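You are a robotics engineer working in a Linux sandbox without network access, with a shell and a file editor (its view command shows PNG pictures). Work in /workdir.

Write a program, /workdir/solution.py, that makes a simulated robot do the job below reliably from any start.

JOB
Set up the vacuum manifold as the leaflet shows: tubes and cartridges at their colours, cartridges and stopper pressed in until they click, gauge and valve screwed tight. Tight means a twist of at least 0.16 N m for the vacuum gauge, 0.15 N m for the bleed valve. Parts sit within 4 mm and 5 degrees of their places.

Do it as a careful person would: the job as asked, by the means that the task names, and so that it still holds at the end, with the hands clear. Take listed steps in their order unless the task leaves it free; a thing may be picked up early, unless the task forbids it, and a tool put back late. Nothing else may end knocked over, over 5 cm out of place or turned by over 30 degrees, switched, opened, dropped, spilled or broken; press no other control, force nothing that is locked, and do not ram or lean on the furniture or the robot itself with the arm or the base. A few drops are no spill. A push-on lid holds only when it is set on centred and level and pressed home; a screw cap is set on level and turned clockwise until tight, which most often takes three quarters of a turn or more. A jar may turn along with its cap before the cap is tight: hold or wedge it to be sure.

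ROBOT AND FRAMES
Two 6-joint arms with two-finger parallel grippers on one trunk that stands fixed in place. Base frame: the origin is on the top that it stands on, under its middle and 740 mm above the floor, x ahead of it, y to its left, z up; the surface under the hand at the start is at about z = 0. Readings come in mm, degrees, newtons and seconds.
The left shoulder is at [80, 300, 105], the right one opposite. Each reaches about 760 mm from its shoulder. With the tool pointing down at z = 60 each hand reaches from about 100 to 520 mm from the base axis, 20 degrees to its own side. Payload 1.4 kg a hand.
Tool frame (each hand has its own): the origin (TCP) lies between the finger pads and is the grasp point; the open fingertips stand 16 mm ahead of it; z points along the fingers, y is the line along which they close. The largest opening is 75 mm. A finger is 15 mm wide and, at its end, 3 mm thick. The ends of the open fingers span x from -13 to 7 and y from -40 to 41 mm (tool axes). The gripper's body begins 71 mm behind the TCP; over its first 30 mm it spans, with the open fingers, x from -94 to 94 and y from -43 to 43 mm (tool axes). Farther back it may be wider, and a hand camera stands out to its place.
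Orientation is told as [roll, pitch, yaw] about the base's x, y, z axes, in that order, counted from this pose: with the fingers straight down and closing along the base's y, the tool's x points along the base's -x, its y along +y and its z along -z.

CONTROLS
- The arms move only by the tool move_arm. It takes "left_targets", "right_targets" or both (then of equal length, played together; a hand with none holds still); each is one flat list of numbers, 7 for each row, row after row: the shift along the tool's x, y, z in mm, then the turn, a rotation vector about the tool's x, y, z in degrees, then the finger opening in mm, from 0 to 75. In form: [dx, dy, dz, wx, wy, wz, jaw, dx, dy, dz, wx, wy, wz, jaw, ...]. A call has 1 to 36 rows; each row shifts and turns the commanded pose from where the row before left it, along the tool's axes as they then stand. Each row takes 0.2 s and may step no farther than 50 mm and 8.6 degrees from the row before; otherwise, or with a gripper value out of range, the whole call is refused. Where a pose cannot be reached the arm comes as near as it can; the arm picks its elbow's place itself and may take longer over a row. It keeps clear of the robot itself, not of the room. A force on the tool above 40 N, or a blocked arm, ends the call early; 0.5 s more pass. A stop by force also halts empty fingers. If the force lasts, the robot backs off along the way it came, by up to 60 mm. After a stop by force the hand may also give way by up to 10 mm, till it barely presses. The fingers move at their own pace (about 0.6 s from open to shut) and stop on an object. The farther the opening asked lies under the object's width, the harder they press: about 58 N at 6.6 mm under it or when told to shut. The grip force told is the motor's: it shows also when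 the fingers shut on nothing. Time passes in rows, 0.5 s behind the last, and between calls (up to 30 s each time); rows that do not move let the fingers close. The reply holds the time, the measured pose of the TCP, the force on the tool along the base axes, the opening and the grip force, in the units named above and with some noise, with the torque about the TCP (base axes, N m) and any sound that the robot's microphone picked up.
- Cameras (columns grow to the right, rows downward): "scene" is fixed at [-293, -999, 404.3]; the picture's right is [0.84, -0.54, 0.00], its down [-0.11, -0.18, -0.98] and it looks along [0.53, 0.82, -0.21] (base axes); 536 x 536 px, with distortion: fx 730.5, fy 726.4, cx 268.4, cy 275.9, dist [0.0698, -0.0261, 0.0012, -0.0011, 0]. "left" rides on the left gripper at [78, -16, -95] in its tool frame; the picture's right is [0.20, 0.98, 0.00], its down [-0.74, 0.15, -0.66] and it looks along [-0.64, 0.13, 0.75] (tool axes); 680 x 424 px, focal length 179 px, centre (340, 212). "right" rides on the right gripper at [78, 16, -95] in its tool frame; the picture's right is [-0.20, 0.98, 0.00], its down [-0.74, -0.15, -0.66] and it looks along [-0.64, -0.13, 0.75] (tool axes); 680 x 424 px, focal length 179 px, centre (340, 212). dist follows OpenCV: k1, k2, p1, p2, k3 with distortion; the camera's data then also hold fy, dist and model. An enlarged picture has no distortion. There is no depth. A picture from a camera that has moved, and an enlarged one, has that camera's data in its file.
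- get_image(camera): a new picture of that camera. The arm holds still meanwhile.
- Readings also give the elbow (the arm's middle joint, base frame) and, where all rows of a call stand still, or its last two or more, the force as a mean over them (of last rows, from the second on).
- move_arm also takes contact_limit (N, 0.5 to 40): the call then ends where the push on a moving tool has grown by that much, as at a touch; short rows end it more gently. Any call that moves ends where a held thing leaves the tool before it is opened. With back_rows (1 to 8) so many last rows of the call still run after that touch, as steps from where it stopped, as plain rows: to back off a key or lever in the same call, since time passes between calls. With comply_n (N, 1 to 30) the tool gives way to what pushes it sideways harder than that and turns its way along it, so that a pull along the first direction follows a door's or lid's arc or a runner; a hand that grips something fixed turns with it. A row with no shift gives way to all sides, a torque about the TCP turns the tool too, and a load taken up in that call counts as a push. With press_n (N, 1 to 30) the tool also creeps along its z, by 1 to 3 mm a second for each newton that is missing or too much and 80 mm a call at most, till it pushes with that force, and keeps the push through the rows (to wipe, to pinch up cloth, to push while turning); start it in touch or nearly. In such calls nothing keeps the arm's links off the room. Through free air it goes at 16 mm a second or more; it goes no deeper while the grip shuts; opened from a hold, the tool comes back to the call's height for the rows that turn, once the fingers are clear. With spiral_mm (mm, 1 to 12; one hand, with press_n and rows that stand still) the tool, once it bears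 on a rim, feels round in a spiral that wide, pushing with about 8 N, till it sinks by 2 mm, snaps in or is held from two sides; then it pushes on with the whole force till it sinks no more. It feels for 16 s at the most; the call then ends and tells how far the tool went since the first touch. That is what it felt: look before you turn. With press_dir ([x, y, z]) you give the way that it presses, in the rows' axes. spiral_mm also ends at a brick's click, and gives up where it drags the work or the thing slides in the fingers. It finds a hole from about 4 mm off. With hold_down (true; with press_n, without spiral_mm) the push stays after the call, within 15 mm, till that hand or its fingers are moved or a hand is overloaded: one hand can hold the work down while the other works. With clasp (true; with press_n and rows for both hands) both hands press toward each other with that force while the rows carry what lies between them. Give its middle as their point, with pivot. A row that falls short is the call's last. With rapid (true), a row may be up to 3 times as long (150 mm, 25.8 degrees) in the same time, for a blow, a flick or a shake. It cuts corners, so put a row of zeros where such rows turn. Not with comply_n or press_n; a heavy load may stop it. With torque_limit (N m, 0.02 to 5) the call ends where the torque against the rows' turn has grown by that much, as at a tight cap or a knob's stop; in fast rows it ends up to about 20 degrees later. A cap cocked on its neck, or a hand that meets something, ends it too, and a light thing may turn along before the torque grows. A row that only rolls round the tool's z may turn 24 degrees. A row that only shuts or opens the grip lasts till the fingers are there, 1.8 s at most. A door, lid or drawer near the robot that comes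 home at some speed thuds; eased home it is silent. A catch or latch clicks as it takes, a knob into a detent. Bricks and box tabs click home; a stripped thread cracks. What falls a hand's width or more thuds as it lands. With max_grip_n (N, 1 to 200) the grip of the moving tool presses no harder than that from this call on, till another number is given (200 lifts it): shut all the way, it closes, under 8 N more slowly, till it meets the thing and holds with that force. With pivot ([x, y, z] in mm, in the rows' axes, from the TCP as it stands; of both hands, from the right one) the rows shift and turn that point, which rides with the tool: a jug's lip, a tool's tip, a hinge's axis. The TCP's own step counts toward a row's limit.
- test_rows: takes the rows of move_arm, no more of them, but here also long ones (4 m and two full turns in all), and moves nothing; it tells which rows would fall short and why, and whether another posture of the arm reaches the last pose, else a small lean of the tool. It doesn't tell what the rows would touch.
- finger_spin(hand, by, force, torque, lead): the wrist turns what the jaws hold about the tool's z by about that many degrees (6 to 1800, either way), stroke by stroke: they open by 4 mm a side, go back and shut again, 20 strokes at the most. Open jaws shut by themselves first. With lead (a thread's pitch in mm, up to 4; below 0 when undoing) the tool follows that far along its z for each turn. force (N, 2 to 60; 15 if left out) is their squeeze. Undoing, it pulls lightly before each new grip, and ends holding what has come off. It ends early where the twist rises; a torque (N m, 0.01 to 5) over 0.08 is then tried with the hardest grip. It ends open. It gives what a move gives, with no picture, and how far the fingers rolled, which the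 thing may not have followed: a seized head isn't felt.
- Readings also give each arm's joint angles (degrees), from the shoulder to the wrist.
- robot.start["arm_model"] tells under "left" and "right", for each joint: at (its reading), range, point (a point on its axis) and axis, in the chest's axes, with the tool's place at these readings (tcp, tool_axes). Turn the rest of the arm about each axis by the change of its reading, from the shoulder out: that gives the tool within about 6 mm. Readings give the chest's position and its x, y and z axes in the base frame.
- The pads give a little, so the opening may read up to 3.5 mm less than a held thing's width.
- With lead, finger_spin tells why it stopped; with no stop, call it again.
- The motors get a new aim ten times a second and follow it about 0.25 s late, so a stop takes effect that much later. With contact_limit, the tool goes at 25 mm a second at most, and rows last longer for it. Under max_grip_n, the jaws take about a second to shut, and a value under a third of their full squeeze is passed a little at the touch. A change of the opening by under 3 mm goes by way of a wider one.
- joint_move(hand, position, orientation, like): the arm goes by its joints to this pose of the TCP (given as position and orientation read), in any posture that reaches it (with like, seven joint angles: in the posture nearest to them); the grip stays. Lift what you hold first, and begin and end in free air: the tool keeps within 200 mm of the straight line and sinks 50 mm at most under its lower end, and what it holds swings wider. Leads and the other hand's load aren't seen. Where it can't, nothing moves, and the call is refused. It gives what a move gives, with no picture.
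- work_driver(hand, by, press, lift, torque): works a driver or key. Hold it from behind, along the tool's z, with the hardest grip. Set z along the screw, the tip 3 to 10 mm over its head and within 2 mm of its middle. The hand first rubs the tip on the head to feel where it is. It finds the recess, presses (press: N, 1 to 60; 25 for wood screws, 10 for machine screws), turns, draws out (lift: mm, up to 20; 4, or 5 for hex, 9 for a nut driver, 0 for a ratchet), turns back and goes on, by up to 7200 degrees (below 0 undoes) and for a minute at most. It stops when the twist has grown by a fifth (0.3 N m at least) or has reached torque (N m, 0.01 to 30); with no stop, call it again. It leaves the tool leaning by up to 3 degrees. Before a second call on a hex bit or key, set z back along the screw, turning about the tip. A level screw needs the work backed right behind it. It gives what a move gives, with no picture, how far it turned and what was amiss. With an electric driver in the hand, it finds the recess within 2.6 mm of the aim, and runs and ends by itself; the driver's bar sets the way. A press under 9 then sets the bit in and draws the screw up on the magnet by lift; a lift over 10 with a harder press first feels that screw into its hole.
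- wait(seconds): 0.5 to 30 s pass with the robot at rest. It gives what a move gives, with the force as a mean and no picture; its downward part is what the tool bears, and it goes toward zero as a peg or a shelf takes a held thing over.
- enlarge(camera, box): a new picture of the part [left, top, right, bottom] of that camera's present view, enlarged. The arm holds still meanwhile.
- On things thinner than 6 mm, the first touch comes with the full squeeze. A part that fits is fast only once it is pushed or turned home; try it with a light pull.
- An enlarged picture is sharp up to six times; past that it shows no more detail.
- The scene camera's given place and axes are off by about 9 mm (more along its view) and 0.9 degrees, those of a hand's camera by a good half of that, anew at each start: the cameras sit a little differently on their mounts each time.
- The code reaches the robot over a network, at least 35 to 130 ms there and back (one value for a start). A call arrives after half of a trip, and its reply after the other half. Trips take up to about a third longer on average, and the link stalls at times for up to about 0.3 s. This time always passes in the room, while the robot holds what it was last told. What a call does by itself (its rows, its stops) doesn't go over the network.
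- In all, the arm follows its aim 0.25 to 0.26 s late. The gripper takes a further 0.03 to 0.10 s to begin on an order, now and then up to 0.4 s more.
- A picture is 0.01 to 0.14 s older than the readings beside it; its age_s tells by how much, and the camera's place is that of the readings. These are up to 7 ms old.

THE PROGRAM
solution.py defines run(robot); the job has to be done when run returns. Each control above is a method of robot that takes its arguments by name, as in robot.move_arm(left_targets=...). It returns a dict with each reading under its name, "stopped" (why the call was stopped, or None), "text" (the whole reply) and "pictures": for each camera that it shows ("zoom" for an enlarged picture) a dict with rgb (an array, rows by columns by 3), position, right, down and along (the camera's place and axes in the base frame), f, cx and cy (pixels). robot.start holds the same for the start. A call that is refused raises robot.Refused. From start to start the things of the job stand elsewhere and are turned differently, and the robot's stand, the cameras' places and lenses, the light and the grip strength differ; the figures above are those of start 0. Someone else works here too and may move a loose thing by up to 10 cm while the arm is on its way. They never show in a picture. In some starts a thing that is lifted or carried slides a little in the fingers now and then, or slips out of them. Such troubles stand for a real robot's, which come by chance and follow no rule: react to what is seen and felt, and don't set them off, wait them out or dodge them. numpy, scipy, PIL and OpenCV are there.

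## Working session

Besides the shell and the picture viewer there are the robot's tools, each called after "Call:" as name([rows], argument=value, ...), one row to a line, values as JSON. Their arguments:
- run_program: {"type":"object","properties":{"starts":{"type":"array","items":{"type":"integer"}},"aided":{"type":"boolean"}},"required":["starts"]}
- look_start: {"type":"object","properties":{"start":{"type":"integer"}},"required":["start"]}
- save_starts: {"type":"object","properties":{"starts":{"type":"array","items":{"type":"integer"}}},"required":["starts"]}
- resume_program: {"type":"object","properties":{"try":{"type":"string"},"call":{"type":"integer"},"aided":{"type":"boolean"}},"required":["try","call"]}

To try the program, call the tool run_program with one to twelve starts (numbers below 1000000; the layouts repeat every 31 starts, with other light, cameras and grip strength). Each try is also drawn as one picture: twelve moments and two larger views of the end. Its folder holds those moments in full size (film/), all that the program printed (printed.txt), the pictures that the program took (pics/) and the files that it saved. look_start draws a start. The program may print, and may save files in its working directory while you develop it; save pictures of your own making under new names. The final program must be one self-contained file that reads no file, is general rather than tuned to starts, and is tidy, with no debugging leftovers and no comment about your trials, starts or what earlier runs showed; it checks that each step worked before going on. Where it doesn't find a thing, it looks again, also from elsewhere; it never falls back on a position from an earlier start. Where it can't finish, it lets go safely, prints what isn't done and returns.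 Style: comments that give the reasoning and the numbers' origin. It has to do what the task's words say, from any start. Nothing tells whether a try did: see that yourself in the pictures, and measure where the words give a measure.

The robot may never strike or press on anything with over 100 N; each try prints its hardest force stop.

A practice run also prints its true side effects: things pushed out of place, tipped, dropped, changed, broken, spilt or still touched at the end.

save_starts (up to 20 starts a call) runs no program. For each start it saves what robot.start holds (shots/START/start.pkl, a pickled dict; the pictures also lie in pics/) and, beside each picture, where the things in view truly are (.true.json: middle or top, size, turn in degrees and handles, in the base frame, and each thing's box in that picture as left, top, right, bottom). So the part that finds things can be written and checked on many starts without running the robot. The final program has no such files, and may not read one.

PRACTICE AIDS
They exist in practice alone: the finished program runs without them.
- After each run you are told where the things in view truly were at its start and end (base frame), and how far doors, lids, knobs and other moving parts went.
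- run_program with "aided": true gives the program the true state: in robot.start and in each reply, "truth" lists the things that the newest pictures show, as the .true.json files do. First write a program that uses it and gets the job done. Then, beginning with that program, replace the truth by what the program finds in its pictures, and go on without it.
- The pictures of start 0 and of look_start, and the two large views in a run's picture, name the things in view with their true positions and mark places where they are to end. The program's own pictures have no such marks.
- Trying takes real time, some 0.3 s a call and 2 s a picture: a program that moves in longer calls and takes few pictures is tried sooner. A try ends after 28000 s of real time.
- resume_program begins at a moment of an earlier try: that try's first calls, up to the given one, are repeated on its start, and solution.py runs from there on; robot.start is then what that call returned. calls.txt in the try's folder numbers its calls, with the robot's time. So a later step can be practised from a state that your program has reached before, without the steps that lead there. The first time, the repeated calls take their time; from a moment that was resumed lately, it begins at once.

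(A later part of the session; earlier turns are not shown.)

```bash
cd /workdir && sed -n 272,311p src/f_arm.py; sed -n 1,262p src/g_find.py
```

```text
        aim = self.as_read(pose) @ self.bias
        gap, twist = distance(self.command, aim)
        reply = self.send(between(self.command, aim, 1 + int(max(gap / 6, twist / 3))))
        if reply["stopped"]:
            raise Trouble(f"the {self.name} arm was stopped: {reply['stopped']}")
        tip = np.zeros(3) if self.held is None else self.grip[:3, 3]
        say("      step", put(self.tool, tip) - put(pose, tip))  #dbg
        return put(self.tool, tip) - put(pose, tip)

    def creep(self, poses):
        """Steps through true poses in free air. Returns the last miss.

        Friction makes the tool lag by up to 3 mm, but steadily while it goes one way: each step makes
        up for the lag that the steps before have shown.
        """
        for k, pose in enumerate(poses):
            miss = self.step(pose)
            if norm(miss) > (8 if k < 2 else 3.5):
                raise Trouble(f"something holds the {self.name} hand back")
            self.bias = exp6(0.8 * log6(inv(self.tool) @ pose)) @ self.bias
        return miss

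    def jaws(self, opening, **options):
        self.jaw = float(np.clip(opening, 0, 75))
        return self.send([self.command] * 3, **options)

    def braced(self, poses, force):
        """Commands with which the soft joints hold the tool at true poses while the held thing pushes down."""
        reads = self.as_read(poses) @ self.bias
        q, tip = inverse(self.side, reads), put(reads, self.grip[:3, 3])
        torques = np.stack([(np.cross(tip - f[..., :3, 3], -force * Z / 1000) * (f[..., :3, :3] @ axis)).sum(-1)
                            for f, axis in zip(links(self.side, q), joint_axes(self.side))], -1)
        return forward(self.side, q + np.degrees(torques / STIFFNESS))

    def push(self, pose, force, **options):
        """Pushes the held thing down with about that force. Returns by how much its tip misses its place."""
        aim = self.braced(pose, force)
        gap, twist = distance(self.command, aim)
        self.send(between(self.command, aim, 1 + int(max(gap / 3, twist / 1.5))), **options)
        return (self.tool @ self.grip - pose @ self.grip)[:3, 3]
# ---------------------------------------------------------------------------------------------
# Finding things

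LANDMARKS = {"lid": lid_model(), "rack": rack_model(), "stand": stand_model(), "block": block_model(),
             "tank": tank_model()}
# What the job needs besides: (kind, colour) -> model, count.
PARTS = {**{("tube", c): (tube_model(c), 1) for c in COLOURS},
         **{("cartridge", c): (cartridge_model(c), 1) for c in COLOURS},
         ("gauge", None): (gauge_model(), 1), ("valve", None): (valve_model(), 1),
         ("stopcock", None): (stopcock_model(), 5), ("stopper", None): (stopper_model(), 1)}
# Postures from which a hand looks over the table: drawn in and high, the wrist turned to one side
# or the other so that the camera looks down. Those turned farthest toward a wall come last.
LOOKOUTS = {1: [(-17, -25, 86, 82, 58, 104), (6, -17, 76, 79, 152, -102), (41, -30, 107, 83, 141, -106),
                (30, -20, 92, 82, 54, 95), (-45, -36, 95, 82, 57, 106), (-30, -22, 92, 81, 140, -104),
                (-75, -25, 102, 80, 56, 104)],
            -1: [(-3, -10, 89, 82, 51, 80), (20, -26, 100, 82, 141, -104), (46, -29, 115, 82, 131, -108),
                 (30, -20, 92, 82, 54, 95), (-25, -22, 92, 81, 140, -104), (-56, -23, 96, 83, 56, 107)]}
TILES = [(0, 0, 360, 224), (320, 0, 680, 224), (0, 200, 360, 424), (320, 200, 680, 424)]


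def bounds(model, pose):
    points = np.vstack(model.pieces)
    return put(pose, corners(points.min(0), points.max(0)))


def poses_from_marks(model, shot):
    """Upright poses at which most of the model's row of marks meets patches of their paint."""
    spots = np.array([spot for spot, _ in model.marks], float)
    paints = [[paint] if paint else COLOURS for _, paint in model.marks]
    patches = {}
    for paint in {p for options in paints for p in options}:
        uv, area = shot.blobs(paint, 3)
        points = shot.on_plane(uv, spots[0, 2])
        size = area * (put(inv(shot.cam), points)[:, 2] / shot.f) ** 2
        keep = (size < (70 if paint == "black" else 700)) & (norm(points - shot.cam[:3, 3], axis=1) < 900)
        patches[paint] = points[keep & ~shot.sample(shot.robot, uv)][:80]
    found = [np.vstack([patches[p] for p in options]) for options in paints]
    poses = []
    for i, j in itertools.permutations(range(len(spots)), 2):
        span = spots[j, 0] - spots[i, 0]
        if span > 60:
            ratio = norm(found[j] - found[i][:, None], axis=2) / span
            for a, b in np.argwhere(abs(ratio - 1) < 0.09):
                a, b = found[i][a], found[j][b]
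                pose = slide((a + b) / 2) @ turn(Z, heading(b - a)) @ slide(-(spots[i] + spots[j]) / 2)
                misses = vec(*[norm(f - p, axis=1).min(initial=99) for f, p in zip(found, put(pose, spots))])
                if (misses < 9).sum() >= 4:
                    poses.append((np.minimum(misses, 12).sum(), pose))
    distinct = []
    for _, pose in sorted(poses, key=lambda p: p[0]):
        if all(max(distance(pose, other)) > 15 for other in distinct):
            distinct.append(pose)
    return distinct[:4]


def fit_landmark(model, shot, pose, slack):
    """Fit of a large thing that may be slack mm from where it is expected."""
    scale = shot.f / norm(pose[:3, 3] - shot.cam[:3, 3])
    spread = sigmas(12, 12, 12, 2, 2, 3)
    starts = [pose]
    if slack > 3:
        towards = unit(shot.cam[:3, 3] - pose[:3, 3])
        guesses = [slide(towards * d * slack) @ pose @ turn(Z, a) for d in (0, -0.6, 0.6) for a in (0, -2.5, 2.5)]
        starts = [p for _, p in sorted((shifted(model, shot, g, slack * scale, 3) for g in guesses),
                                       key=lambda t: -t[0])[:3]]
    fit = max((refine(model, [shot], start, start, spread) for start in starts), key=lambda f: f.good)
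    if model.contour and fit.count:  # a faint contour is about three times less sure than a sharp edge
        fit.information = fit.information / 9
    return fit


def rest_axes(model, pose):
    """Frame at a lying part's middle, with x along it and z up."""
    middle, axis = put(pose, (0, 0, model.length / 2)), pose[:3, 2]
    return slide(middle) @ turn(Z, heading(axis) if abs(axis[2]) < 0.9 else 0)


def fit_part(model, shot, guesses, slack, loose=1.0, seated=False):
    """Best fit among the guesses of a slim part at rest, with the share of its paints that show."""
    scale = shot.f / put(inv(shot.cam), guesses[0][:3, 3])[2]
    tries = sorted((shifted(model, shot, g, slack * scale) + (g,) for g in guesses), key=lambda t: -t[0])
    fits = []
    for _, start, guess in tries[:3]:
        middle, eye = put(start, (0, 0, model.length / 2)), shot.cam[:3, 3]
        rise = put(guess, (0, 0, model.length / 2))[2] - middle[2]
        standing = abs(guess[2, 2]) > 0.9
        if not standing or eye[2] - middle[2] > 0.6 * norm(eye - middle):  # back to its height, along the sight line
            start = slide((eye - middle) * rise / (eye - middle)[2]) @ start
        spread = sigmas(5, 5, 0.7 * loose, 0.7, 0.7, 10) if standing else sigmas(5, 5, 0.7 * loose, 5, 0.7 * loose, 8)
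        prior, axes = start, rest_axes(model, start)
        if seated:  # its hole fixes it better than one picture does
            prior, axes, spread = guess, slide(guess[:3, 3]), sigmas(0.5, 0.5, 1, 0.6, 0.6, 10)
        fit = refine(model, [shot], start, prior, spread, axes, (10, 8, 6, 4, 3, 2, 2))
        fit.paint = float(paint_score(model, shot, fit.pose)) if model.paints else 1.0
        fits.append(fit)
    return max(fits, key=lambda f: f.good + 0.5 * f.paint)


def convincing(fit):
    return fit.count > 30 and fit.good > 0.55 and fit.paint > 0.5 and fit.good + 0.5 * fit.paint > 1.03


class Finder:
    """Keeps the room's things up to date from the hands' pictures."""

    def __init__(self, arms, room, calibration):
        self.arms, self.room, self.calibration = arms, room, calibration
        self.overview = []  # the wide pictures of the last survey

    # Large things

    def register(self, thing, z):
        thing.landmark = self.calibration.landmark(thing.pose, z)
        thing.pose = self.calibration.places[thing.landmark]

    def recalibrate(self, shots=()):
        """Solves anew. Whatever stands in a landmark moves along with it."""
        errors = self.calibration.solve()
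        for thing in self.room.things:
            if thing.landmark is not None:
                self.relocate(thing, self.calibration.places[thing.landmark])
        for shot in shots:
            shot.cam = self.calibration.camera(shot.side, shot.q, shot.read)
        return errors

    def relocate(self, thing, pose):
        motion, thing.pose = pose @ inv(thing.pose), pose
        for other in self.room.things:
            if other.seat is thing and other.landmark is None:
                self.relocate(other, motion @ other.pose)

    def screen(self, shot, *subjects):
        """Lets all things but the subjects hide what is behind them in a picture."""
        back, middle = inv(shot.cam), vec(0, 0, 0)
        for thing in self.room.things:
            uv = shot.project(bounds(thing.model, thing.pose))
            if thing not in subjects and (uv.max(0) > 0).all() and (uv.min(0) < shot.size).all():
                shot.screens += [planes @ inv(back @ thing.pose) for planes in thing.model.solids
                                 if (planes @ (*put(inv(back @ thing.pose), middle), 1)).max() > 2]
        return shot

    def in_view(self, arm, points):
        """The share of the points that the hand's camera has in view, past its own fingers."""
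        uv, ahead = arm.pixels(points)
        screens = [hull(piece) for piece in hand_pieces(arm.width)]
        return (ahead & (uv > 0).all(1) & (uv < (680, 424)).all(1)
                & ~hidden(put(inv(arm.tool), points), arm.eye[:3, 3], screens, -1.0)).mean()

    def sight(self, arm, thing, slack):
        """Fits a large thing in a new picture. Returns the picture and the fit, or None."""
        shot = self.screen(arm.zoom(bounds(thing.model, thing.pose), slack + 4), thing)
        fit = fit_landmark(thing.model, shot, thing.pose, slack)
        self.show(thing.name, thing.model, shot, fit)  #dbg
        enough = fit.count > 0.25 * sum(map(len, thing.model.points))
        return (shot, fit) if enough and fit.good > (0.6 if thing.kind in ("stand", "tank") else 0.75) else None

    def spot_landmarks(self, arm, shots):
        """Looks for the large things that are still missing, and measures the known ones in view."""
        for kind, model in LANDMARKS.items():
            thing = self.room.one(kind)
            if thing is not None:
                near = norm(thing.pose[:2, 3] - arm.tool[:2, 3]) < 560
                seen = near and self.in_view(arm, put(thing.pose, np.vstack(model.points)[::9])) > 0.55
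                sightings = sum(s[0] == arm.side for s in self.calibration.sightings)
                seen = seen and self.sight(arm, thing, 28 if sightings < 3 else 14)
                if seen:
                    self.calibration.add(seen[0], thing.landmark, seen[1])
                    self.recalibrate(shots)
            elif kind != "tank":
                rough = [fit_landmark(model, shot, pose, 10) for shot in shots for pose in poses_from_marks(model, shot)]
                for fit in sorted((f for f in rough if f.good > 0.6), key=lambda f: -f.good)[:2]:
                    thing = Thing(kind, model, fit.pose)
                    seen = self.sight(arm, thing, 4)
                    if seen and seen[1].pose[2, 2] > 0.99 and abs(seen[1].pose[2, 3]) < 28:
                        self.room.things.append(thing)
                        self.register(thing, 0.0)
                        self.calibration.add(seen[0], thing.landmark, seen[1])
                        self.recalibrate(shots)
                        break

    def tank_guesses(self, shots):
        """Places where the pictures agree on a rectangle of faint edges at the height of the tank's rim."""
        step = 2.5
        grid = np.stack(np.meshgrid(np.arange(100, 620, step), np.arange(-500, 900, step), [TANK_TOP],
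                                    indexing="ij"), -1)[:, :, 0]
        points = grid.reshape(-1, 3)
        total, views = np.zeros((2, len(points))), np.zeros(len(points))
        known = [put(t.pose, p) for t in self.room.things for p in t.model.pieces]
        for shot in shots:
            uv = shot.project(points)
            seen = np.flatnonzero(shot.inside(uv, 3) & (put(inv(shot.cam), points)[:, 2] > 20)
                                  & (norm(points - shot.cam[:3, 3], axis=1) < 2.4 * (shot.cam[2, 3] - TANK_TOP)))
            seen = seen[~shot.sample(shot.robot | silhouette(shot, known, 3), uv[seen])]
            maps, (u, v) = shot.edge_maps("rgb", 1, 0.022), np.rint(uv[seen]).astype(int).T
            for k, axis in enumerate((X, Y)):
                along = shot.project(points[seen] + axis) - uv[seen]
                direction = np.rint(np.arctan2(-along[:, 0], along[:, 1]) * 8 / np.pi).astype(int) % 8
                total[k, seen] += maps[direction, v, u]
            views[seen] += 1
            shot.cache.clear()
        evidence = (total / (views + 1)).reshape((2,) + grid.shape[:2]).astype("f")
        # The table shows through the tank.
        floor = self.room.floor[tuple(np.rint((grid[..., :2] - GRID[0, 0]) / CELL).astype(int).T)].T
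        floor = cv2.blur(floor.astype("f"), (80, 32)) > 0.6
        guesses = []
        for yaw in range(-114, -65, 2):
            score = 0
            for k, (a, b) in enumerate((((111, 0, 0), (0, 40, 0)), ((0, 51, 0), (100, 0, 0)))):
                for s in (1, -1):
                    spots = put(turn(Z, yaw), s * vec(*a) + np.linspace(-1, 1, 30)[:, None] * b)
                    kernel = np.zeros((101, 101), "f")
                    np.add.at(kernel, tuple((np.rint(spots[:, :2] / step).astype(int) + 50).T), 1 / 30)
                    score = score + np.sqrt(np.maximum(cv2.filter2D(evidence[k], -1, kernel,
                                                                    borderType=cv2.BORDER_CONSTANT), 0))
            guesses.append(((score * floor).max(), upright(*points[(score * floor).argmax(), :2], 0, yaw)))
        return [pose for _, pose in sorted(guesses, key=lambda g: -g[0])]

    def find_tank(self):
        model, tried = LANDMARKS["tank"], []
        for guess in self.tank_guesses(self.overview):
            if len(tried) == 3 or any(distance(guess, other)[0] < 15 for other in tried):
                continue
            tried.append(guess)
            arm, shots = min(self.arms, key=lambda a: abs(guess[1, 3] - arm_base(a.side)[1])), []
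            for _ in range(3):
                self.look_at(arm, put(guess, np.vstack(model.points)[::16]), 300, [s.cam[:3, 3] for s in shots])
                shots.append(self.screen(arm.zoom(bounds(model, guess), 10)))
                self.spot_landmarks(arm, shots[:0])
            self.recalibrate(shots)
            fit = refine(model, shots, guess, guess, sigmas(6, 6, 0.5, 0.1, 0.1, 3), reaches=(12, 9, 6, 4, 3, 2, 2))
            fits = [fit_landmark(model, shot, fit.pose, 0) for shot in shots]
            for shot, single in zip(shots, fits):  #dbg
                self.show("tank", model, shot, single)  #dbg
            if np.median([f.good for f in fits]) > 0.65:
                tank = Thing("tank", model, fit.pose)
                self.room.things.append(tank)
                self.register(tank, 0.0)
                for shot, single in zip(shots, fits):
                    self.calibration.add(shot, tank.landmark, single)
                self.recalibrate()
                return

    # Looking around

    def look_at(self, arm, points, reach, avoid=(), along=-Z):
        """Takes the camera to about reach mm from the points, with them in view, away from earlier places."""
        middle = points.mean(0)
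        r = arm.random.uniform(-1, 1, (6, 4000))
        rays = unit(np.c_[r[0], r[1], -0.45 - 0.6 * abs(r[2])])
        aims = unit(np.c_[1.0 * r[3], -0.68 + 0.33 * r[4], np.ones(4000)])  # above the fingers in the picture
        spins = Rotation.from_rotvec(rays * np.pi * r[5, :, None]) * Rotation.from_rotvec(
            unit(np.cross(aims, rays)) * np.radians(angle_between(aims, rays))[:, None])
        ranges = reach * arm.random.uniform(0.8, 2.2, 4000)
        cameras = frame(spins.as_matrix(), middle - rays * ranges[:, None])
        q = inverse(arm.side, cameras @ inv(arm.eye))
        score = -ranges / reach - angle_between(rays, along) / 35 - norm((q - arm.q) * JOINT_REACH, axis=1) / 2000
        for place in avoid:
            score += np.minimum(angle_between(place - middle, -rays), 35) / 25
        tools, order = cameras @ inv(arm.eye), np.flatnonzero(margin(q) > 6)
        order = order[arm.lowest(tools[order], arm.width, arm.load) > OVERHEAD + 12]
        order = order[np.argsort(-score[order])][:150]
        if len(order):
```

```bash
cd /workdir && cat src/c_parts.py src/e_room.py
```

```text
# ---------------------------------------------------------------------------------------------
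# The things of the job. All sizes were measured on the parts, from enlarged pictures.
# Large things have their origin under their middle, x along their length and the labels at -y.
# Slim parts have it at the tip that goes in first, with z up their axis.

PORTS = vec(-85, -51, -17, 17, 51, 85)  # x of the lid's ports; the rack's holes lie under the first five
PORT_Y = -19.0
TANK_TOP, TANK_FLOOR = 120.0, 8.0
LID_LIP, LID_TOP = 6.0, 18.0
RACK_TOP, RACK_FLOOR = 61.5, 2.5
BLOCK_TOP, STAND_TOP, STAND_FLOOR = 24.0, 36.0, 4.0
STAND_HOLES = vec(-88, -44, 0, 44, 88)
GAUGE_HOLE, VALVE_HOLE = (-76, 24), (76, 24)


def rack_model():
    m = Model(2.5)
    m.box((-100, -41, RACK_TOP - 2.5), (100, 41, RACK_TOP))
    m.box((-97, -41, 16), (97, 41, 18.5), edges=False)
    for lo, hi in ((-100, -97), (97, 100)):
        m.box((lo, -41, 0), (hi, 41, RACK_TOP - 2.5), edges=False)
    for x, y in itertools.product((-100, 100), (-41, 41)):
        m.line((x, y, 0), (x, y, RACK_TOP), 3)
    m.cone(RACK_TOP, 104.4, 8.65, rims=(1, 1), place=slide(0, 14, 0))
    m.marks = [((x, -34.25, RACK_TOP), colour) for x, colour in zip(PORTS, COLOURS)]
    for x in PORTS[:5]:
        m.ring(slide(x, PORT_Y, 0), RACK_TOP, 8.6)
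        m.rectangle(x, -34.25, RACK_TOP, 21.3, 8.4)
    m.bulk = [(slide(0, 0, RACK_TOP / 2), vec(100, 41, RACK_TOP / 2), 0.0), m.bulk[-1]]
    return m


def lid_model():
    m = Model(3.0)
    m.box((-114, -54, LID_LIP), (114, 54, LID_TOP))
    m.box((-25.3, 8.5, LID_TOP), (25.3, 21.5, 43), edges=False)
    m.gap = 1.6
    for x, y, radius in [(x, PORT_Y, 3.3) for x in PORTS] + [GAUGE_HOLE + (5.25,), VALVE_HOLE + (4.2,)]:
        m.ring(slide(x, y, 0), LID_TOP, radius)
    m.gap = 2.2
    m.marks = [((x, -45.1, LID_TOP), colour) for x, colour in zip(PORTS, COLOURS)]
    for x in PORTS[:5]:
        m.rectangle(x, -45.1, LID_TOP, 21.5, 9.3)
    return m


def tank_model():
    """Of the clear tank only the outer contour shows reliably, and that faintly. Its corners are round."""
    m = Model(3.0, faint=1.0)
    for z in (0, TANK_TOP):
        m.rectangle(0, 0, z, 222, 102, trim=10)
    for x, y in itertools.product((-104, 104), (-44, 44)):
        m.cone(0, TANK_TOP, 7, rims=(0, 0), place=slide(x, y, 0), opaque=False)
    m.contour, m.bulk = [hull(np.vstack(m.pieces))], []
    for s in (1, -1):
        m.box((-111, s * 47.5 - 3.5, 0), (111, s * 47.5 + 3.5, TANK_TOP), edges=False, opaque=False)
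        m.box((s * 107.5 - 3.5, -51, 0), (s * 107.5 + 3.5, 51, TANK_TOP), edges=False, opaque=False)
    return m


def block_model():
    """The flat block in which gauge and valve come."""
    m = Model(3.0)
    m.box((-118, -48, 0), (118, 48, BLOCK_TOP))
    m.gap = 1.2
    m.marks = [((x, -28, BLOCK_TOP), "black") for x in range(-100, 101, 40)]
    for (x, y, z), _ in m.marks:
        m.ring(slide(x, y, 0), z, 3.5)
    m.holes = [(-45, 24.3), (45, 24.3)]
    return m


def stand_model():
    """The stand with the tubes in its back row and cartridges in its front row."""
    m = Model(3.0)
    m.box((-108, -44, 0), (108, 44, STAND_TOP))
    m.gap = 1.8
    for x, y in itertools.product(STAND_HOLES, (-24, 24)):
        m.ring(slide(x, y, 0), STAND_TOP, 8.3)
    m.marks = [((x, 24, 88), None) for x in STAND_HOLES]  # the tubes' bands, in any order
    return m


def slim(m, length, rests, patch, small=(0.004, 0.012)):
    """rests: the ways in which the part lies, as (tip height, tilt, roll).

    patch: paint, z and area (mm2) of the patch by which it is first spotted.
    """
    m.length, m.patch, m.small = length, patch, small
    m.rests = [slide(0, 0, z) @ turn(Y, tilt) @ turn(Z, roll) for z, tilt, roll in rests]
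    return m


def tube_model(colour):
    m = Model(1.2)
    m.cone(0, 8, 4, 7.9, rims=(0, 0), opaque=False)
    m.cones, m.bowls = [], [(vec(0, 0, 7.9), 7.9)]
    m.cone(8, 74, 7.9, rims=(0, 0), opaque=False)
    m.cone(74, 94, 8.0, paint=colour)
    m.cone(94, 99.4, 7.9, rims=(0, 1), opaque=False)
    return slim(m, 100, [(8, 90, 0)], (colour, 84, 320))


def cartridge_model(colour):
    m = Model(1.0)
    m.cone(0, 1.5, 1.5, 2.1, rims=(1, 0))
    m.cone(1.5, 8, 2.1, rims=(0, 0))
    m.cone(8, 11, 4.8, 7.75, rims=(1, 0))
    m.cone(11, 28, 7.75, rims=(0, 0), paint="white")
    m.cone(28, 48, 7.75, rims=(0, 0))
    m.cone(48, 70, 7.85, paint=colour)
    m.cone(70, 74, 7.75, rims=(0, 0))
    m.cone(74, 76, 10.4, rims=(1, 1))
    return slim(m, 76, [(7.3, 87.6, 0)], (colour, 59, 340))


def stopcock_model():
    """The lever is on the -y end of the cross barrel."""
    m = Model(0.9)
    m.cone(0, 4.7, 1.7, 3.2, rims=(1, 0))
    m.cone(4.7, 19, 3.2, rims=(0, 1), paint="white")
    m.cone(19, 48, 6.52, rims=(1, 0), paint="white")
    m.cone(48, 49, 6.52, 5.5, rims=(0, 1))
    m.cone(-11, 11, 4.5, place=slide(0, 0, 30) @ turn(X, -90))
    m.box((-1.3, -11, 22.5), (1.3, -7.2, 42), edges=False)
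    m.spots([(0, -9.3, z) for z in (23.5, 36, 37.5, 39, 40.5)], (0, 0, 0), "orange", 1)
    return slim(m, 49, [(6.5, 90, roll) for roll in (-10, 10, 170, 190)], ("white", 30, 480), (0.005, 0.007))


def stopper_model():
    m = Model(0.9, layer="dark")
    m.cone(0, 4.7, 1.7, 3.2, rims=(1, 0))
    m.cone(4.7, 19, 3.2, rims=(0, 0), paint="black")
    m.cone(19, 40, 7.4, paint="black")
    m.spots(corners((-4, -4, 40), (4, 4, 40)), Z, "black", 1)
    return slim(m, 40, [(7.4, 90, 0)], ("black", 26, 460), (0.0, 0.03))


def valve_model():
    m = Model(1.0, layer="brass")
    m.cone(0, 1.8, 3.0, 3.9, rims=(1, 0))
    m.cone(1.8, 10, 3.9, rims=(0, 0))
    m.cone(10, 24, 7.0, rims=(1, 0), paint="yellow")
    m.cone(24, 41, 12.8, paint="yellow")
    m.cone(41, 54, 4.2, rims=(0, 0), paint="yellow")
    m.cone(54, 60, 4.5, 3.5, rims=(0, 1))
    m.spots(corners((-7, -7, 41), (7, 7, 41)), Z, "yellow", 3)
    return slim(m, 60, [(12.9, 90, 0)], ("yellow", 32, 800), (0.008, 0.015))


def gauge_model():
    m = Model(1.2)
    m.cone(0, 1.8, 4.0, 4.95, rims=(1, 0))
    m.cone(1.8, 10, 4.95, rims=(0, 0))
    m.cone(10, 30, 7.6, rims=(0, 0))
    m.cone(30, 32, 19, 21, rims=(1, 1))
    m.cone(32, 52, 21, rims=(0, 1))
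    m.cone(52, 54, 21, 19, rims=(0, 1))
    return slim(m, 54, [(21, 90, 0), (54, 180, 0)], ("black", 42, 1200), (0.012, 0.012))


def finger_model(side):
    """Outline of the fully open fingers, in the frame of the nominal camera."""
    m, back = Model(0.8), inv(nominal_camera(side))
    for s in (1, -1):
        inner = [(5, 0, 16.5), (-4, 0, 16.5)], [(-8.5, 0, 13), (-19.4, 0, 0), (-26.7, 0, -11), (-34.8, 0, -22)]
        outer = [(7, 2.5, 12), (6.8, 6.55, -10)], [(7.6, 8.3, -17), (8.1, 17.4, -40)]
        tip = [(6.3, 0.2, 15.5), (6.3, 2.2, 15.5)]
        for chain in (*inner, *outer, tip):
            m.gap = 0.25 if chain is tip else 0.8
            ends = put(back, [(x, s * (37.5 + y), z) for x, y, z in chain])
            for a, b in zip(ends, ends[1:]):
                m.line(a, b, 0.3)
    return m


# A finger is a wedge: at each z it reaches from x = 7 back to the given x, with the given thickness.
FINGER = [(16, -5, 2.7), (-5, -24, 6), (-14, -32, 7.5), (-22, -42, 11), (-30, -62, 15), (-38, -96, 19), (-56, -96, 22)]
PALM = (-96, -43, -100), (8, 43, -55)


def hand_pieces(opening):
    """Corners of the convex pieces that the gripper is made of, in the tool frame."""
    pieces = [np.array([(x, s * (opening / 2 + y), z) for z, back, thick in FINGER[a:b]
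                        for x in (7, back) for y in (0, thick)], float)
              for s in (1, -1) for a, b in ((0, 3), (2, 5), (4, 7))]
    return pieces + [corners(*PALM), corners((-75, -30, -200), (-13, 30, -100))]
# ---------------------------------------------------------------------------------------------
# What is in the way, and paths around it

FAR = 40.0  # clearances beyond this are not told apart
CELL = 6.0  # of the map of the table
GRID = np.stack(np.meshgrid(np.arange(-120, 850, CELL), np.arange(-900, 1250, CELL), indexing="ij"), -1)
LEVELS = vec(0, 10, 20, 32, 45, 60, 80, 100, 130, 165, 200, 240, 280, 330)

# The arm as balls (link, centre, radius); link 6 is the tool.
ARM_BALLS = ([(1, (0, 0, z), 36) for z in (110, 160, 210)] + [(2, (0, 0, 0), 44), (2, (40, 0, 50), 40)]
             + [(2, (x, 0, 60), 31) for x in (90, 130, 170, 210)] + [(3, (0, 0, 0), 38), (3, (70, 0, 40), 40)])
HAND_BALLS = ([((x, y, z), 15) for x in (-82, -56, -30, -5) for y in (-29, 0, 29) for z in (-69, -88)]
              + [((-44, 0, z), 33) for z in (-115, -142, -170)])


class Thing:
    def __init__(self, kind, model, pose, colour=None):
        self.kind, self.model, self.pose, self.colour = kind, model, pose, colour
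        self.name = f"{colour} {kind}" if colour else kind
        self.landmark = None  # its number in the calibration, while it stands still
        self.seat = None  # the thing in which it stands, and how deep
        self.depth = 0.0
        self.done = False

    def bulk(self):
        return [(self.pose @ place, half, radius) for place, half, radius in self.model.bulk]


def shell(model):
    """Points all over a model, for its clearance while it is carried."""
    points = []
    for place, half, radius in model.bulk:
        if radius:
            a = np.arange(8) * np.pi / 4
            around = np.c_[np.cos(a), np.sin(a)] * radius
        else:
            xs, ys = (np.linspace(-h, h, 2 + int(h / 11)) for h in half[:2])
            around = [(x, y) for x in xs for y in ys if abs(x) == half[0] or abs(y) == half[1]]
        points.append(put(place, [(x, y, z) for x, y in around
                                  for z in np.linspace(-half[2], half[2], 2 + int(half[2] / 10))]))
    return np.vstack(points)


def hand_balls(side, opening):
    """The hand as points with radii, in the tool frame; the fingers are sampled finely."""
    zs, backs, thicks = np.array(FINGER[::-1], float).T
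    balls = list(HAND_BALLS)
    for z, s in itertools.product((16, 10, 3, -5, -14, -22, -30, -38, -52), (1, -1)):
        back, thick = np.interp(z, zs, backs), np.interp(z, zs, thicks)
        for x in np.linspace(7, back, min(6, 2 + int((7 - back) / 9))):
            balls += [((x, s * (opening / 2 + y), z), 0) for y in ((0, thick) if x in (7, back) else (thick,))]
    lens = vec(81, -16.5 * side, -106)
    balls += [(lens, 19)] + [(lens + t * (vec(-10, 0, -120) - lens), 10) for t in (0.3, 0.55, 0.8)]
    return np.array([b[0] for b in balls], float), np.array([b[1] for b in balls], float)


def arm_bulk(side, q, opening):
    """An arm as an obstacle."""
    frames = links(side, q)
    boxes = [(1, (-38, -38, -30), (38, 38, 300)), (2, (-40, -38, -40), (270, 38, 95)),
             (3, (-35, -36, -36), (112, 36, 80)), (6, *PALM), (6, (-77, -33, -200), (-11, 33, -100)),
             (6, (-10, -16.5 * side - 16, -126), (98, -16.5 * side + 16, -90))]
    for s, ((z1, _, _), (z0, back, thick)) in itertools.product((1, -1), zip(FINGER, FINGER[1:])):
        y0, y1 = sorted((s * opening / 2, s * (opening / 2 + thick)))
        boxes.append((6, (back, y0, z0), (7, y1, z1)))
    return [(frames[k] @ slide((vec(*lo) + hi) / 2), (vec(*hi) - lo) / 2, 0.0) for k, lo, hi in boxes]


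# The arms' columns and the camera mast between them.
TRUNK = [(slide(66, y, 75), vec(48, 48, 75), 48.0) for y in (300, -300)] + [(slide(-10, 0, 300), vec(62, 62, 300), 62.0)]
FEET = [(slide(59, y, 0), vec(38, 101, 5), 0.0) for y in (300, -300)]  # the plates that the columns stand on


def bulk_distance(points, radii, bulk):
    """Distance from each ball to the nearest of the rounded boxes, up to FAR."""
    out = np.full(len(points), FAR)
    columns = np.ascontiguousarray(points.T)
    lo, hi, pad = columns.min(1), columns.max(1), FAR / 2 + radii.max()
    for place, half, radius in bulk:
        middle, extent = place[:3, 3], abs(place[:3, :3]) @ half + pad
        if (middle + extent < lo).any() or (middle - extent > hi).any():
            continue
        near = np.flatnonzero(abs(columns[1] - middle[1]) < extent[1])
        near = near[(abs(columns[0, near] - middle[0]) < extent[0]) & (abs(columns[2, near] - middle[2]) < extent[2])]
        x, y, z = (abs((points[near] - middle) @ place[:3, :3]) - half + (radius, radius, 0)).T
        flat = np.hypot(np.maximum(x, 0), np.maximum(y, 0)) + np.minimum(np.maximum(x, y), 0) - radius
        gap = np.hypot(np.maximum(flat, 0), np.maximum(z, 0)) + np.minimum(np.maximum(flat, z), 0)
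        out[near] = np.minimum(out[near], gap - radii[near])
    return out


def silhouette(shot, pieces, grow):
    """Mask of where convex pieces (corners in the base frame) appear in a picture."""
    mask = np.zeros(shot.rgb.shape[:2], "u1")
    for piece in pieces:
        local = put(inv(shot.cam), piece)
        front, behind = local[local[:, 2] > 15], local[local[:, 2] <= 15]
        if len(front):
            t = (front[:, None, 2:] - 15) / (front[:, None, 2:] - behind[:, 2:])
            cut = (front[:, None] + t * (behind - front[:, None])).reshape(-1, 3)
            cv2.fillConvexPoly(mask, cv2.convexHull(np.rint(shot.pixels(np.vstack([front, cut]))).astype("i")), 1)
    return cv2.dilate(mask, np.ones((2 * grow + 1,) * 2, "u1")) > 0


class Room:
    """The known things, the walls, and a map of whatever else stands on the table."""

    def __init__(self):
        self.things = []
        self.floor = np.zeros(GRID.shape[:2], bool)  # where the bare table has been seen
        self.walls = self.clutter = None
        self.heights = np.zeros(GRID.shape[:2])

    def of_kind(self, kind, colour=None):
        return [t for t in self.things if t.kind == kind and colour in (None, t.colour)]

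    def one(self, kind):
        return next(iter(self.of_kind(kind)), None)

    def chart(self, shots):
        """Carves the map: a place is free if the table is seen through it from anywhere.

        It is taken if it shows something unknown in every picture that has it in view.
        """
        cells = GRID.reshape(-1, 2)
        votes = np.zeros((3, len(LEVELS), len(cells)), "u1")
        known = [put(t.pose, p) for t in self.things if t.kind != "tank" for p in t.model.pieces]
        for shot in shots:
            covered = shot.robot | silhouette(shot, known, int(2 + shot.f / 90))
            state = np.where(covered, 0, np.where(shot.mask("bare"), 1, 3 - shot.mask("table"))).astype("u1")
            back = inv(shot.cam).astype("f")
            flat = cells.astype("f") @ back[:3, :2].T + back[:3, 3]
            for k, z in enumerate(LEVELS):
                local = flat + z * back[:3, 2]
                uv = shot.pixels(local)
                seen = np.flatnonzero(shot.inside(uv) & (local[:, 2] > 20) & (local[:, 2] < 750)
                                      & (norm(local, axis=1) < 3.5 * (shot.cam[2, 3] - z)))
                votes[:, k, seen] += shot.sample(state, uv[seen]) == vec(1, 2, 3)[:, None]
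            shot.cache.clear()
        free, uneven, foreign = votes.reshape((3, -1) + GRID.shape[:2])
        taken = uneven + foreign
        self.floor = ndimage.binary_opening((free[0] > 0) & (free[0] >= taken[0]), iterations=2)
        # The walls lie beyond the table; behind its front edge, where the robot stands, is open air.
        home = [(-450, -440), (-450, 440), (430, -440), (430, 440)]
        self.walls = hull(np.vstack([cv2.convexHull(GRID[self.floor].astype("f"))[:, 0], home]))
        solid = (free == 0) & (taken > 0)
        solid[0] = (taken[0] > free[0]) & (GRID[..., 0] > 130)
        # Of a shiny cup only the mouth differs from the table: what is under such a place counts as taken.
        patches = ndimage.label(ndimage.binary_opening(((free + uneven == 0) & (foreign > 1))[6], np.ones((3, 3))))[0]
        mouths = (np.bincount(patches.ravel()) < 90)[patches]
        solid[:7] |= ndimage.binary_dilation(mouths, iterations=2) & ndimage.binary_dilation(solid[0], iterations=4)
        solid[4:] |= (free[4:] == 0) & solid[3]
        self.heights = np.r_[0, LEVELS[1:], 400][np.cumprod(solid, 0).sum(0)]
        self.heights = ndimage.grey_opening(self.heights, 2)
        self.fill_clutter()

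    def fill_clutter(self):
        """Distance to the clutter from each voxel. Stubs under 25 mm next to known things are their shadows."""
        points = np.c_[GRID.reshape(-1, 2), np.full(GRID[..., 0].size, 6.0)]
        gap = bulk_distance(points, np.zeros(len(points)), [b for t in self.things for b in t.bulk()])
        gap = gap.reshape(self.heights.shape)
        self.heights[(gap < 9) | ((gap < 20) & (self.heights < 25))] = 0
        empty = np.arange(CELL / 2, 400, CELL) > self.heights[..., None]
        self.clutter = np.minimum(np.stack([ndimage.distance_transform_edt(e) * CELL if not e.all() else e * 99.0
                                            for e in np.moveaxis(empty, 2, 0)], 2), 99).astype("f")
        for k in range(1, self.clutter.shape[2]):
            self.clutter[..., k] = np.minimum(self.clutter[..., k], self.clutter[..., k - 1] + 0.8 * CELL)

    def open_at(self, point):
        """Whether a point is over the table and not inside tall clutter."""
        cell = np.clip(np.rint((point[:2] - GRID[0, 0]) / CELL).astype(int), 0, vec(*GRID.shape[:2]).astype(int) - 1)
        return (self.walls[:, :2] @ point[:2] + self.walls[:, 2]).max() < 0 and self.heights[tuple(cell)] < 100

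    def distance(self, points, radii, ignore=(), extra=(), table=True):
        """Clearance of each ball. The fingers may come close to the flat table, so it counts as 7 mm farther."""
        bulk = [b for t in self.things if t not in ignore for b in t.bulk()] + list(extra)
        out = np.minimum(bulk_distance(points, radii, bulk), points[:, 2] - radii + 7 if table else FAR)
        if self.walls is not None:
            index = np.rint((points - (*GRID[0, 0], CELL / 2)) / CELL).astype(int)
            gap = self.clutter[tuple(np.clip(index, 0, np.array(self.clutter.shape) - 1).T)] - CELL / 2
            out = np.minimum(out, gap - radii)
            outer = np.flatnonzero((abs(points[:, 1]) > 350) | (points[:, 0] > 350))
            gap = -(points[outer, :2] @ self.walls[:, :2].T + self.walls[:, 2]).max(1)
            out[outer] = np.minimum(out[outer], gap - radii[outer])
        return out
```

```bash
cd /workdir && cat src/y_dev.py src/z_dev.py dev/dry.py dev/say.py dev/fits.py dev/off.py dev/build.py dev/ed.py
```

```text
import pickle, time, os, sys
np.set_printoptions(precision=1, suppress=True, linewidth=200)
DEV = {"n": 0, "calls": 0, "t0": time.process_time(), "shots": [], "verbose": False}


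def say(*a):
    with open("say.txt", "a") as f:
        print(f"[{DEV['calls']}]", *a, file=f)


def _log(self, shot, picture):
    DEV["n"] += 1
    shot.number = DEV["n"]
    os.makedirs("log", exist_ok=True)
    meta = {k: v for k, v in picture.items() if k != "rgb"}
    pickle.dump(dict(meta=meta, side=shot.side, q=shot.q, cam=shot.cam, gains=shot.gains, screens=shot.screens, eye=self.eye, tool=self.tool,
                     width=self.width, other=self.other.q, png=cv2.imencode(".png", picture["rgb"])[1]), open(f"log/{shot.number:04d}.pkl", "wb"))


def _note(self, reply, options):
    DEV["last"] = reply
    with open("moves.pkl", "ab") as f:
        pickle.dump(dict(call=DEV["calls"], side=self.side, command=self.command, read=self.read, q=self.q, force=self.force, torque=self.torque,
                         options=options, stopped=reply["stopped"], held=self.held and self.held.kind, width=self.width), f)
    if reply["stopped"] or DEV["verbose"] or "reach" in reply["text"]:
        keep = [l for l in reply["text"].split("\n") if not l.startswith(("left_", "right_", "chest", "time", "left joints", "right joints"))]
        e = log6(frame(np.eye(3), -self.command[:3, 3]) @ self.read @ inv(frame(self.command[:3, :3], np.zeros(3))))
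        say(f"   [{reply['time']:.0f}s {self.name[0]} {' '.join(k[:5] + str(v) for k, v in options.items() if k != 'press_dir')}] F", self.force, "T", self.torque.round(2).tolist(), "e", e[:3], np.degrees(e[3:]), "w", self.width, " | ".join(keep)[:300])


def _show(self, name, model, shot, fit):
    im = np.ascontiguousarray(shot.rgb[..., ::-1])
    points, uv, normals = outline(model, shot, fit.pose)
    if len(points):
        e, g = snap(shot.layer(model.layer), uv, normals, 2)
        for p, a, b in zip(uv, e, g):
            cv2.circle(im, tuple((p * 16).round().astype(int).tolist()), 14, (0, 255, 0) if abs(a) < 1 and b > model.faint else (0, 0, 255), -1, cv2.LINE_AA, 4)
    text = f"{shot.number} {name} g{fit.good:.2f} n{fit.count} p{getattr(fit, 'paint', 0):.2f}"
    cv2.putText(im, text, (4, 20), 0, .7, (0, 255, 255), 2)
    os.makedirs("fit", exist_ok=True)
    cv2.imwrite(f"fit/{shot.number:04d}_{''.join(c for c in name if c.isalnum())}.jpg", im)
    say("  fit", text, fit.pose[:3, 3])


Arm.log, Arm.note, Finder.show = _log, _note, _show


WALL = {}


class Counted:
    def __init__(self, robot):
        self.robot, self.start, self.Refused = robot, robot.start, robot.Refused

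    def __getattr__(self, name):
        def call(**kw):
            DEV["calls"] += 1
            t = time.time()
            try:
                return getattr(self.robot, name)(**kw)
            finally:
                w = WALL.setdefault(name, [0, 0.0, 0])
                w[0] += 1; w[1] += time.time() - t; w[2] += len(kw.get("left_targets", kw.get("right_targets", []))) // 7
        return call


def dump(job, name):
    robots = [a.robot for a in job.arms]
    job.robot = None
    for a in job.arms:
        a.robot = None
    for s in job.finder.overview:
        s.cache.clear()
    import copyreg, io
    class P(pickle.Pickler):
        def reducer_override(self, o):
            if type(o).__name__ in CLASSES and not isinstance(o, type):
                return (str, (type(o).__name__,), None) if False else (_blank, (type(o).__name__,), o.__dict__)
            return NotImplemented
        def persistent_id(self, o):
            return "blank" if o is _blank else MODELS.get(id(o))
    with open(f"{name}.pkl", "wb") as f:
        P(f).dump((job, DEV["calls"], DEV["n"]))
    for a, r in zip(job.arms, robots):
        a.robot = job.robot = r
    print(f"CHECKPOINT {name} call {DEV['calls']} cpu {time.process_time() - DEV['t0']:.0f}", {k: (v[0], round(v[1]), v[2]) for k, v in WALL.items()} if name == "end" else "")


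def _blank(name):
    return object.__new__(globals()[name])


CLASSES = ("Job", "Arm", "Finder", "Room", "Thing", "Calibration", "Shot", "Fit", "Model")
MODELS = {**{id(m): f"L{k}" for k, m in LANDMARKS.items()}, **{id(m): f"P{k}" for k, (m, _) in PARTS.items()}}


def load(path):
    table = {"blank": _blank, **{f"L{k}": m for k, m in LANDMARKS.items()}, **{f"P{k}": m for k, (m, _) in PARTS.items()}}
    class U(pickle.Unpickler):
        def persistent_load(self, key):
            return table[key]
    return U(open(path, "rb")).load()
def resume(robot, path):
    job, DEV["calls"], DEV["n"] = load(path)
    job.robot = Counted(robot)
    for a in job.arms:
        a.robot = job.robot
    return job


def go(job, thing):
    for _ in range(3):
        if job.carry(thing) is not False:
            return


def joints(arm):
    s = arm.side; qc = inverse(s, arm.command); qr = inverse(s, arm.read); fr = links(s, qr)
    tau = [(fr[j][:3, :3] @ a) @ (np.cross((arm.read[:3, 3] - fr[j][:3, 3]) / 1000, arm.force) + arm.torque) for j, a in enumerate(joint_axes(s))]
    return "dq", (qr - qc).round(1).tolist(), "tau", np.round(tau, 2).tolist()


def arc(arm, thing, pose, seat):
    actual = Grip((0, 0, 0), 25, 0, 0); actual.pose = arm.grip; actual.opening = min(75, arm.width + 9)
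    spins = np.arange(-180, 181, 10)
    ok = np.isfinite(rate(arm, thing, Place(pose, seat, -LIFT + 2, spins), [actual])[0])
    lo = hi = 18
    while lo > 0 and ok[lo - 1]: lo -= 1
    while hi < 36 and ok[hi + 1]: hi += 1
    return spins[lo], spins[hi]


def approach(job, thing):
    for _ in range(3):
        _, arm, grip, tool, place = job.plan(thing)
        if place.final:
            break
        job.carry(thing)
    job.pick(arm, thing, grip, tool)
    job.lift(arm)
    pose = job.bring(arm, grip, place)
    at = lambda h: slide(0, 0, h) @ pose @ inv(arm.grip)
    arm.creep([at(place.depth + h) for h in (11, 7)])
    pose = job.finder.take_aim(arm, place.seat, pose)
    arm.creep([at(place.depth + h) for h in (4.5, 2.5, 1)])
    return arm, grip, place, pose


def finish(job, thing, arm, grip, place, pose):
    job.leave(arm, grip.opening)
    thing.seat, thing.depth, thing.done, thing.pose = place.seat, place.depth, True, pose
    say("   seen", job.finder.check(arm, thing), put(inv(place.seat.pose), thing.pose[:3, 3]))


def report(arm, thing, place, *a):
    say(*a, put(inv(place.seat.pose), thing.pose[:3, 3]), "tilt", angle_between(thing.pose[:3, 2], Z).round(1), "F", arm.force, "Tz", arm.torque[2], *joints(arm), arm.width,
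        " | ".join(l for l in arm.heard.split("\n") if not l.startswith(("left_", "right_", "chest", "time", "left joints", "right joints"))))


def run(robot):
    job = resume(robot, "/workdir/runs/018_start9/lid.pkl")
    room = job.room
    try:
        for a in job.arms: a.adrift = True
        t = room.one("valve")
        arm, grip, place, pose = approach(job, t)
        lo, hi = arc(arm, t, pose, place.seat)
        say("arc", lo, hi)
        at = lambda z, a: slide(0, 0, z) @ pose @ turn(Z, a) @ inv(arm.grip)
        arm.follow(at(9, np.linspace(0, hi, 10)), 20)
        arm.creep([at(h, hi) for h in (8, 6.5, 5)])
        for h in np.arange(3.5, -12, -1.5):
            miss = arm.step(at(h, hi))
            report(arm, t, place, "h", h)
            if miss[2] > 2.5:
                break
        job.finder.check_grip(arm)
        def steer(goal):
            tip = (goal @ arm.grip)[:3, 3]
            e = log6(slide(-tip) @ goal @ inv(arm.tool) @ slide(tip)) * (1, 1, 0, 1, 1, 0) * 0.8
            arm.bias = inv(goal) @ slide(tip) @ exp6(e) @ slide(-tip) @ goal @ arm.bias

        for stroke in range(12):
            z, a = t.pose[2, 3] - pose[2, 3], hi
            while a > lo:
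                spins = np.linspace(a, max(lo, a - 25), 6)[1:]
                a = spins[-1]
                reply = arm.send(arm.as_read(at(z - 2, spins)) @ arm.bias, torque_limit=0.15, max_grip_n=20)
                report(arm, t, place, "a", a)
                steer(at(z, a))
                z = t.pose[2, 3] - pose[2, 3]
                if reply["stopped"]:
                    job.finder.check_grip(arm)
                    base = arm.command
                    for k in (0, 1, 2, 3, 4, 5, 6, 8, 10, 12):
                        arm.send([turn(Z, -k, t.pose[:3, 3]) @ base] * 3)
                        report(arm, t, place, "k", k, heading((t.pose @ inv(pose))[:3, 0]))
                    return
            for _ in range(3):
                miss = arm.step(at(z - 1, lo))
                steer(at(z, lo))
                if norm(miss[:2]) < 0.6:
                    break
            report(arm, t, place, "open")
            arm.held = None
            arm.jaws(grip.opening + 6)
            t.pose = slide(0, 0, z) @ pose
            shot = arm.zoom(bounds(t.model, t.pose), 10)
            fit = refine(t.model, [shot], t.pose, t.pose, sigmas(1, 1, 3, 3, 3, 1))
            job.finder.show("valve", t.model, shot, fit)
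            say("free", put(inv(place.seat.pose), fit.pose[:3, 3]), angle_between(fit.pose[:3, 2], Z))
            arm.follow(at(z, np.linspace(lo, hi, 30)), 30)
            for _ in range(3):
                steer(at(z, hi))
                arm.step(at(z, hi))
                if norm((arm.tool @ arm.grip)[:2, 3] - pose[:2, 3]) < 0.6:
                    break
            arm.jaws(0, max_grip_n=20)
            arm.held = t
            arm.send([arm.command])
            report(arm, t, place, "shut")
    except Trouble as e:
        print("TROUBLE", e)
    finally:
        dump(job, "end")
import sys; sys.path.insert(0,'/workdir/dev')
from off import *
import os,time; os.chdir('/tmp/w')
sol.say=lambda *a: None
def diag(job,t):
    pl=resting(t,t.pose,t.seat,t.depth); out=[]
    for arm in job.arms:
        for g in GRIPS[t.kind]:
            tools=pl.poses()@inv(g.pose); st=stages(tools,pl.depth)
            m=margin(inverse(arm.side,st)).min(0); low=arm.lowest(tools,g.opening)
            gap=arm.clearance(st.reshape(-1,4,4),g.opening,ignore=(t,),alone=True).reshape(5,-1)
            for k in range(len(m)):
                if low[k]>-6: out.append((min((m[k]-3)/2,gap[:,k].min()-1.2,low[k]-.3),arm.name,g.slant,int(pl.spins[k]),round(float(m[k])),gap[:3,k].round().tolist(),round(float(low[k]),1)))
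    for o in sorted(out,key=lambda o:-o[0])[:3]: print('      ',o[1:])
def dry(run):
    job=load(run+'/found.pkl')[0]
    for a in job.arms: a.aside=PARK
    if job.room.one('tank') is None: return
    job.choose_asides(); print(run,[a.aside[0] for a in job.arms])
    for kinds in (('rack',),('tube',),('lid',),('gauge','valve'),('stopcock','stopper'),('cartridge',)):
        for t in [t for t in job.room.things if t.kind in kinds]:
            for hop in range(3):
                t0=time.time()
                try: cost,arm,grip,tool,place=job.plan(t)
                except Trouble as e:
                    print('FAIL',t.name,t.pose[:3,3],t.pose[:3,2].round(2).tolist()); diag(job,t); place=job.goals(t)[0]; cost=None
                if cost is None or cost>6: print(f'{time.time()-t0:.1f}s',cost and round(cost,1),t.name,arm.name,grip.slant,t.pose[:3,3].round(),'->',place.pose[:3,3].round())
                t.pose,t.seat,t.depth=place.pose,place.seat,place.depth
                if place.seat is not None and place.seat.kind in('tank','rack','lid'): t.done=True;break
for r in sys.argv[1:]: dry('/workdir/runs/'+r)
import sys,re
out=[];last=False
for l in open(f'/workdir/runs/{sys.argv[1]}/say.txt'):
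    l=l.rstrip(); n=int(re.match(r'\[(\d+)\]',l).group(1))
    if len(sys.argv)>2 and n<int(sys.argv[2]): continue
    if len(sys.argv)>3 and n>int(sys.argv[3]): break
    if ' step ' in l:
        s=re.sub(r'\s+',' ',l.split('step')[1]).replace('[ ','[').replace(' ]',']')
        if last: out[-1]+=s
        else: out.append(f'[{n}] steps'+s)
        last=True
    else: out.append(re.sub(r' +',' ',l)[:260]); last=False
print('\n'.join(out))
import sys,cv2,glob,numpy as np
run=sys.argv[1]; fs=[]
for a in sys.argv[2:]:
    n,_,key=a.partition(':')
    fs+=[f for f in sorted(glob.glob(f'/workdir/runs/{run}/fit/{int(n):04d}_*')) if key in f.split('/')[-1]]
ims=[cv2.resize(cv2.imread(f),(680,424)) for f in fs]
if len(ims)%2: ims.append(ims[0]*0)
cv2.imwrite('/tmp/w/m.png',np.vstack([np.hstack(ims[i:i+2]) for i in range(0,len(ims),2)]))
import sys; sys.path.insert(0,'/workdir/dev')
import sol
from sol import *
from mont import mont
import pickle,glob
def getshot(run,n,job=None):
    d=pickle.load(open(f'{run}/log/{n:04d}.pkl','rb'))
    p=dict(d['meta']); p['rgb']=cv2.imdecode(d['png'],1)
    s=Shot(p,d['gains']); s.side,s.q,s.cam,s.screens,s.number=d['side'],d['q'],d['cam'],list(d['screens']),n
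    s.d=d
    if job is not None: s.cam=job.calibration.camera(s.side,s.q,s.read)
    return s
def hmap(job,path,extra=None):
    r=job.room
    im=cv2.applyColorMap(np.clip(r.heights*255/200,0,255).astype('u1'),cv2.COLORMAP_JET)
    im[(r.heights==0)&~r.floor]=(40,40,40); im[(r.heights==0)&r.floor]=(200,200,200)
    k=4
    im=cv2.resize(im,None,fx=k,fy=k,interpolation=cv2.INTER_NEAREST)
    def px(p): return (int((p[1]-GRID[0,0,1])/CELL*k),int((p[0]-GRID[0,0,0])/CELL*k))
    for t in r.things:
        for pc in t.model.pieces:
            pts=np.array([px(p) for p in put(t.pose,pc)],'i'); cv2.polylines(im,[cv2.convexHull(pts)],True,(0,120,0),1)
    for p in extra or []: cv2.circle(im,px(p),4,(255,0,255),-1)
    im=np.ascontiguousarray(im[::-1,::-1]); cv2.imwrite(path,im)
def moves(run):
    out=[]
    with open(f'/workdir/runs/{run}/moves.pkl','rb') as f:
        while True:
            try: out.append(pickle.load(f))
            except EOFError: return out
import glob,sys,re
final='final' in sys.argv
out=[]
for f in sorted(glob.glob('/workdir/src/[a-z]_*.py')):
    if final and f.endswith('_dev.py'):continue
    t=open(f).read()
    if final:t=''.join(l for l in t.splitlines(True) if '#dbg' not in l)
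    out.append(t.strip('\n')+'\n')
s='\n\n'.join(out)
open('/workdir/dev/sol.py','w').write(s)
if final or 'run' in sys.argv:open('/workdir/solution.py','w').write(s)
import re
def sub(path,a,b,count=1):
    t=open(path).read()
    assert t.count(a)>=1,(path,a[:60])
    assert count!=1 or t.count(a)==1,('multi',path,a[:60])
    open(path,'w').write(t.replace(a,b))
```

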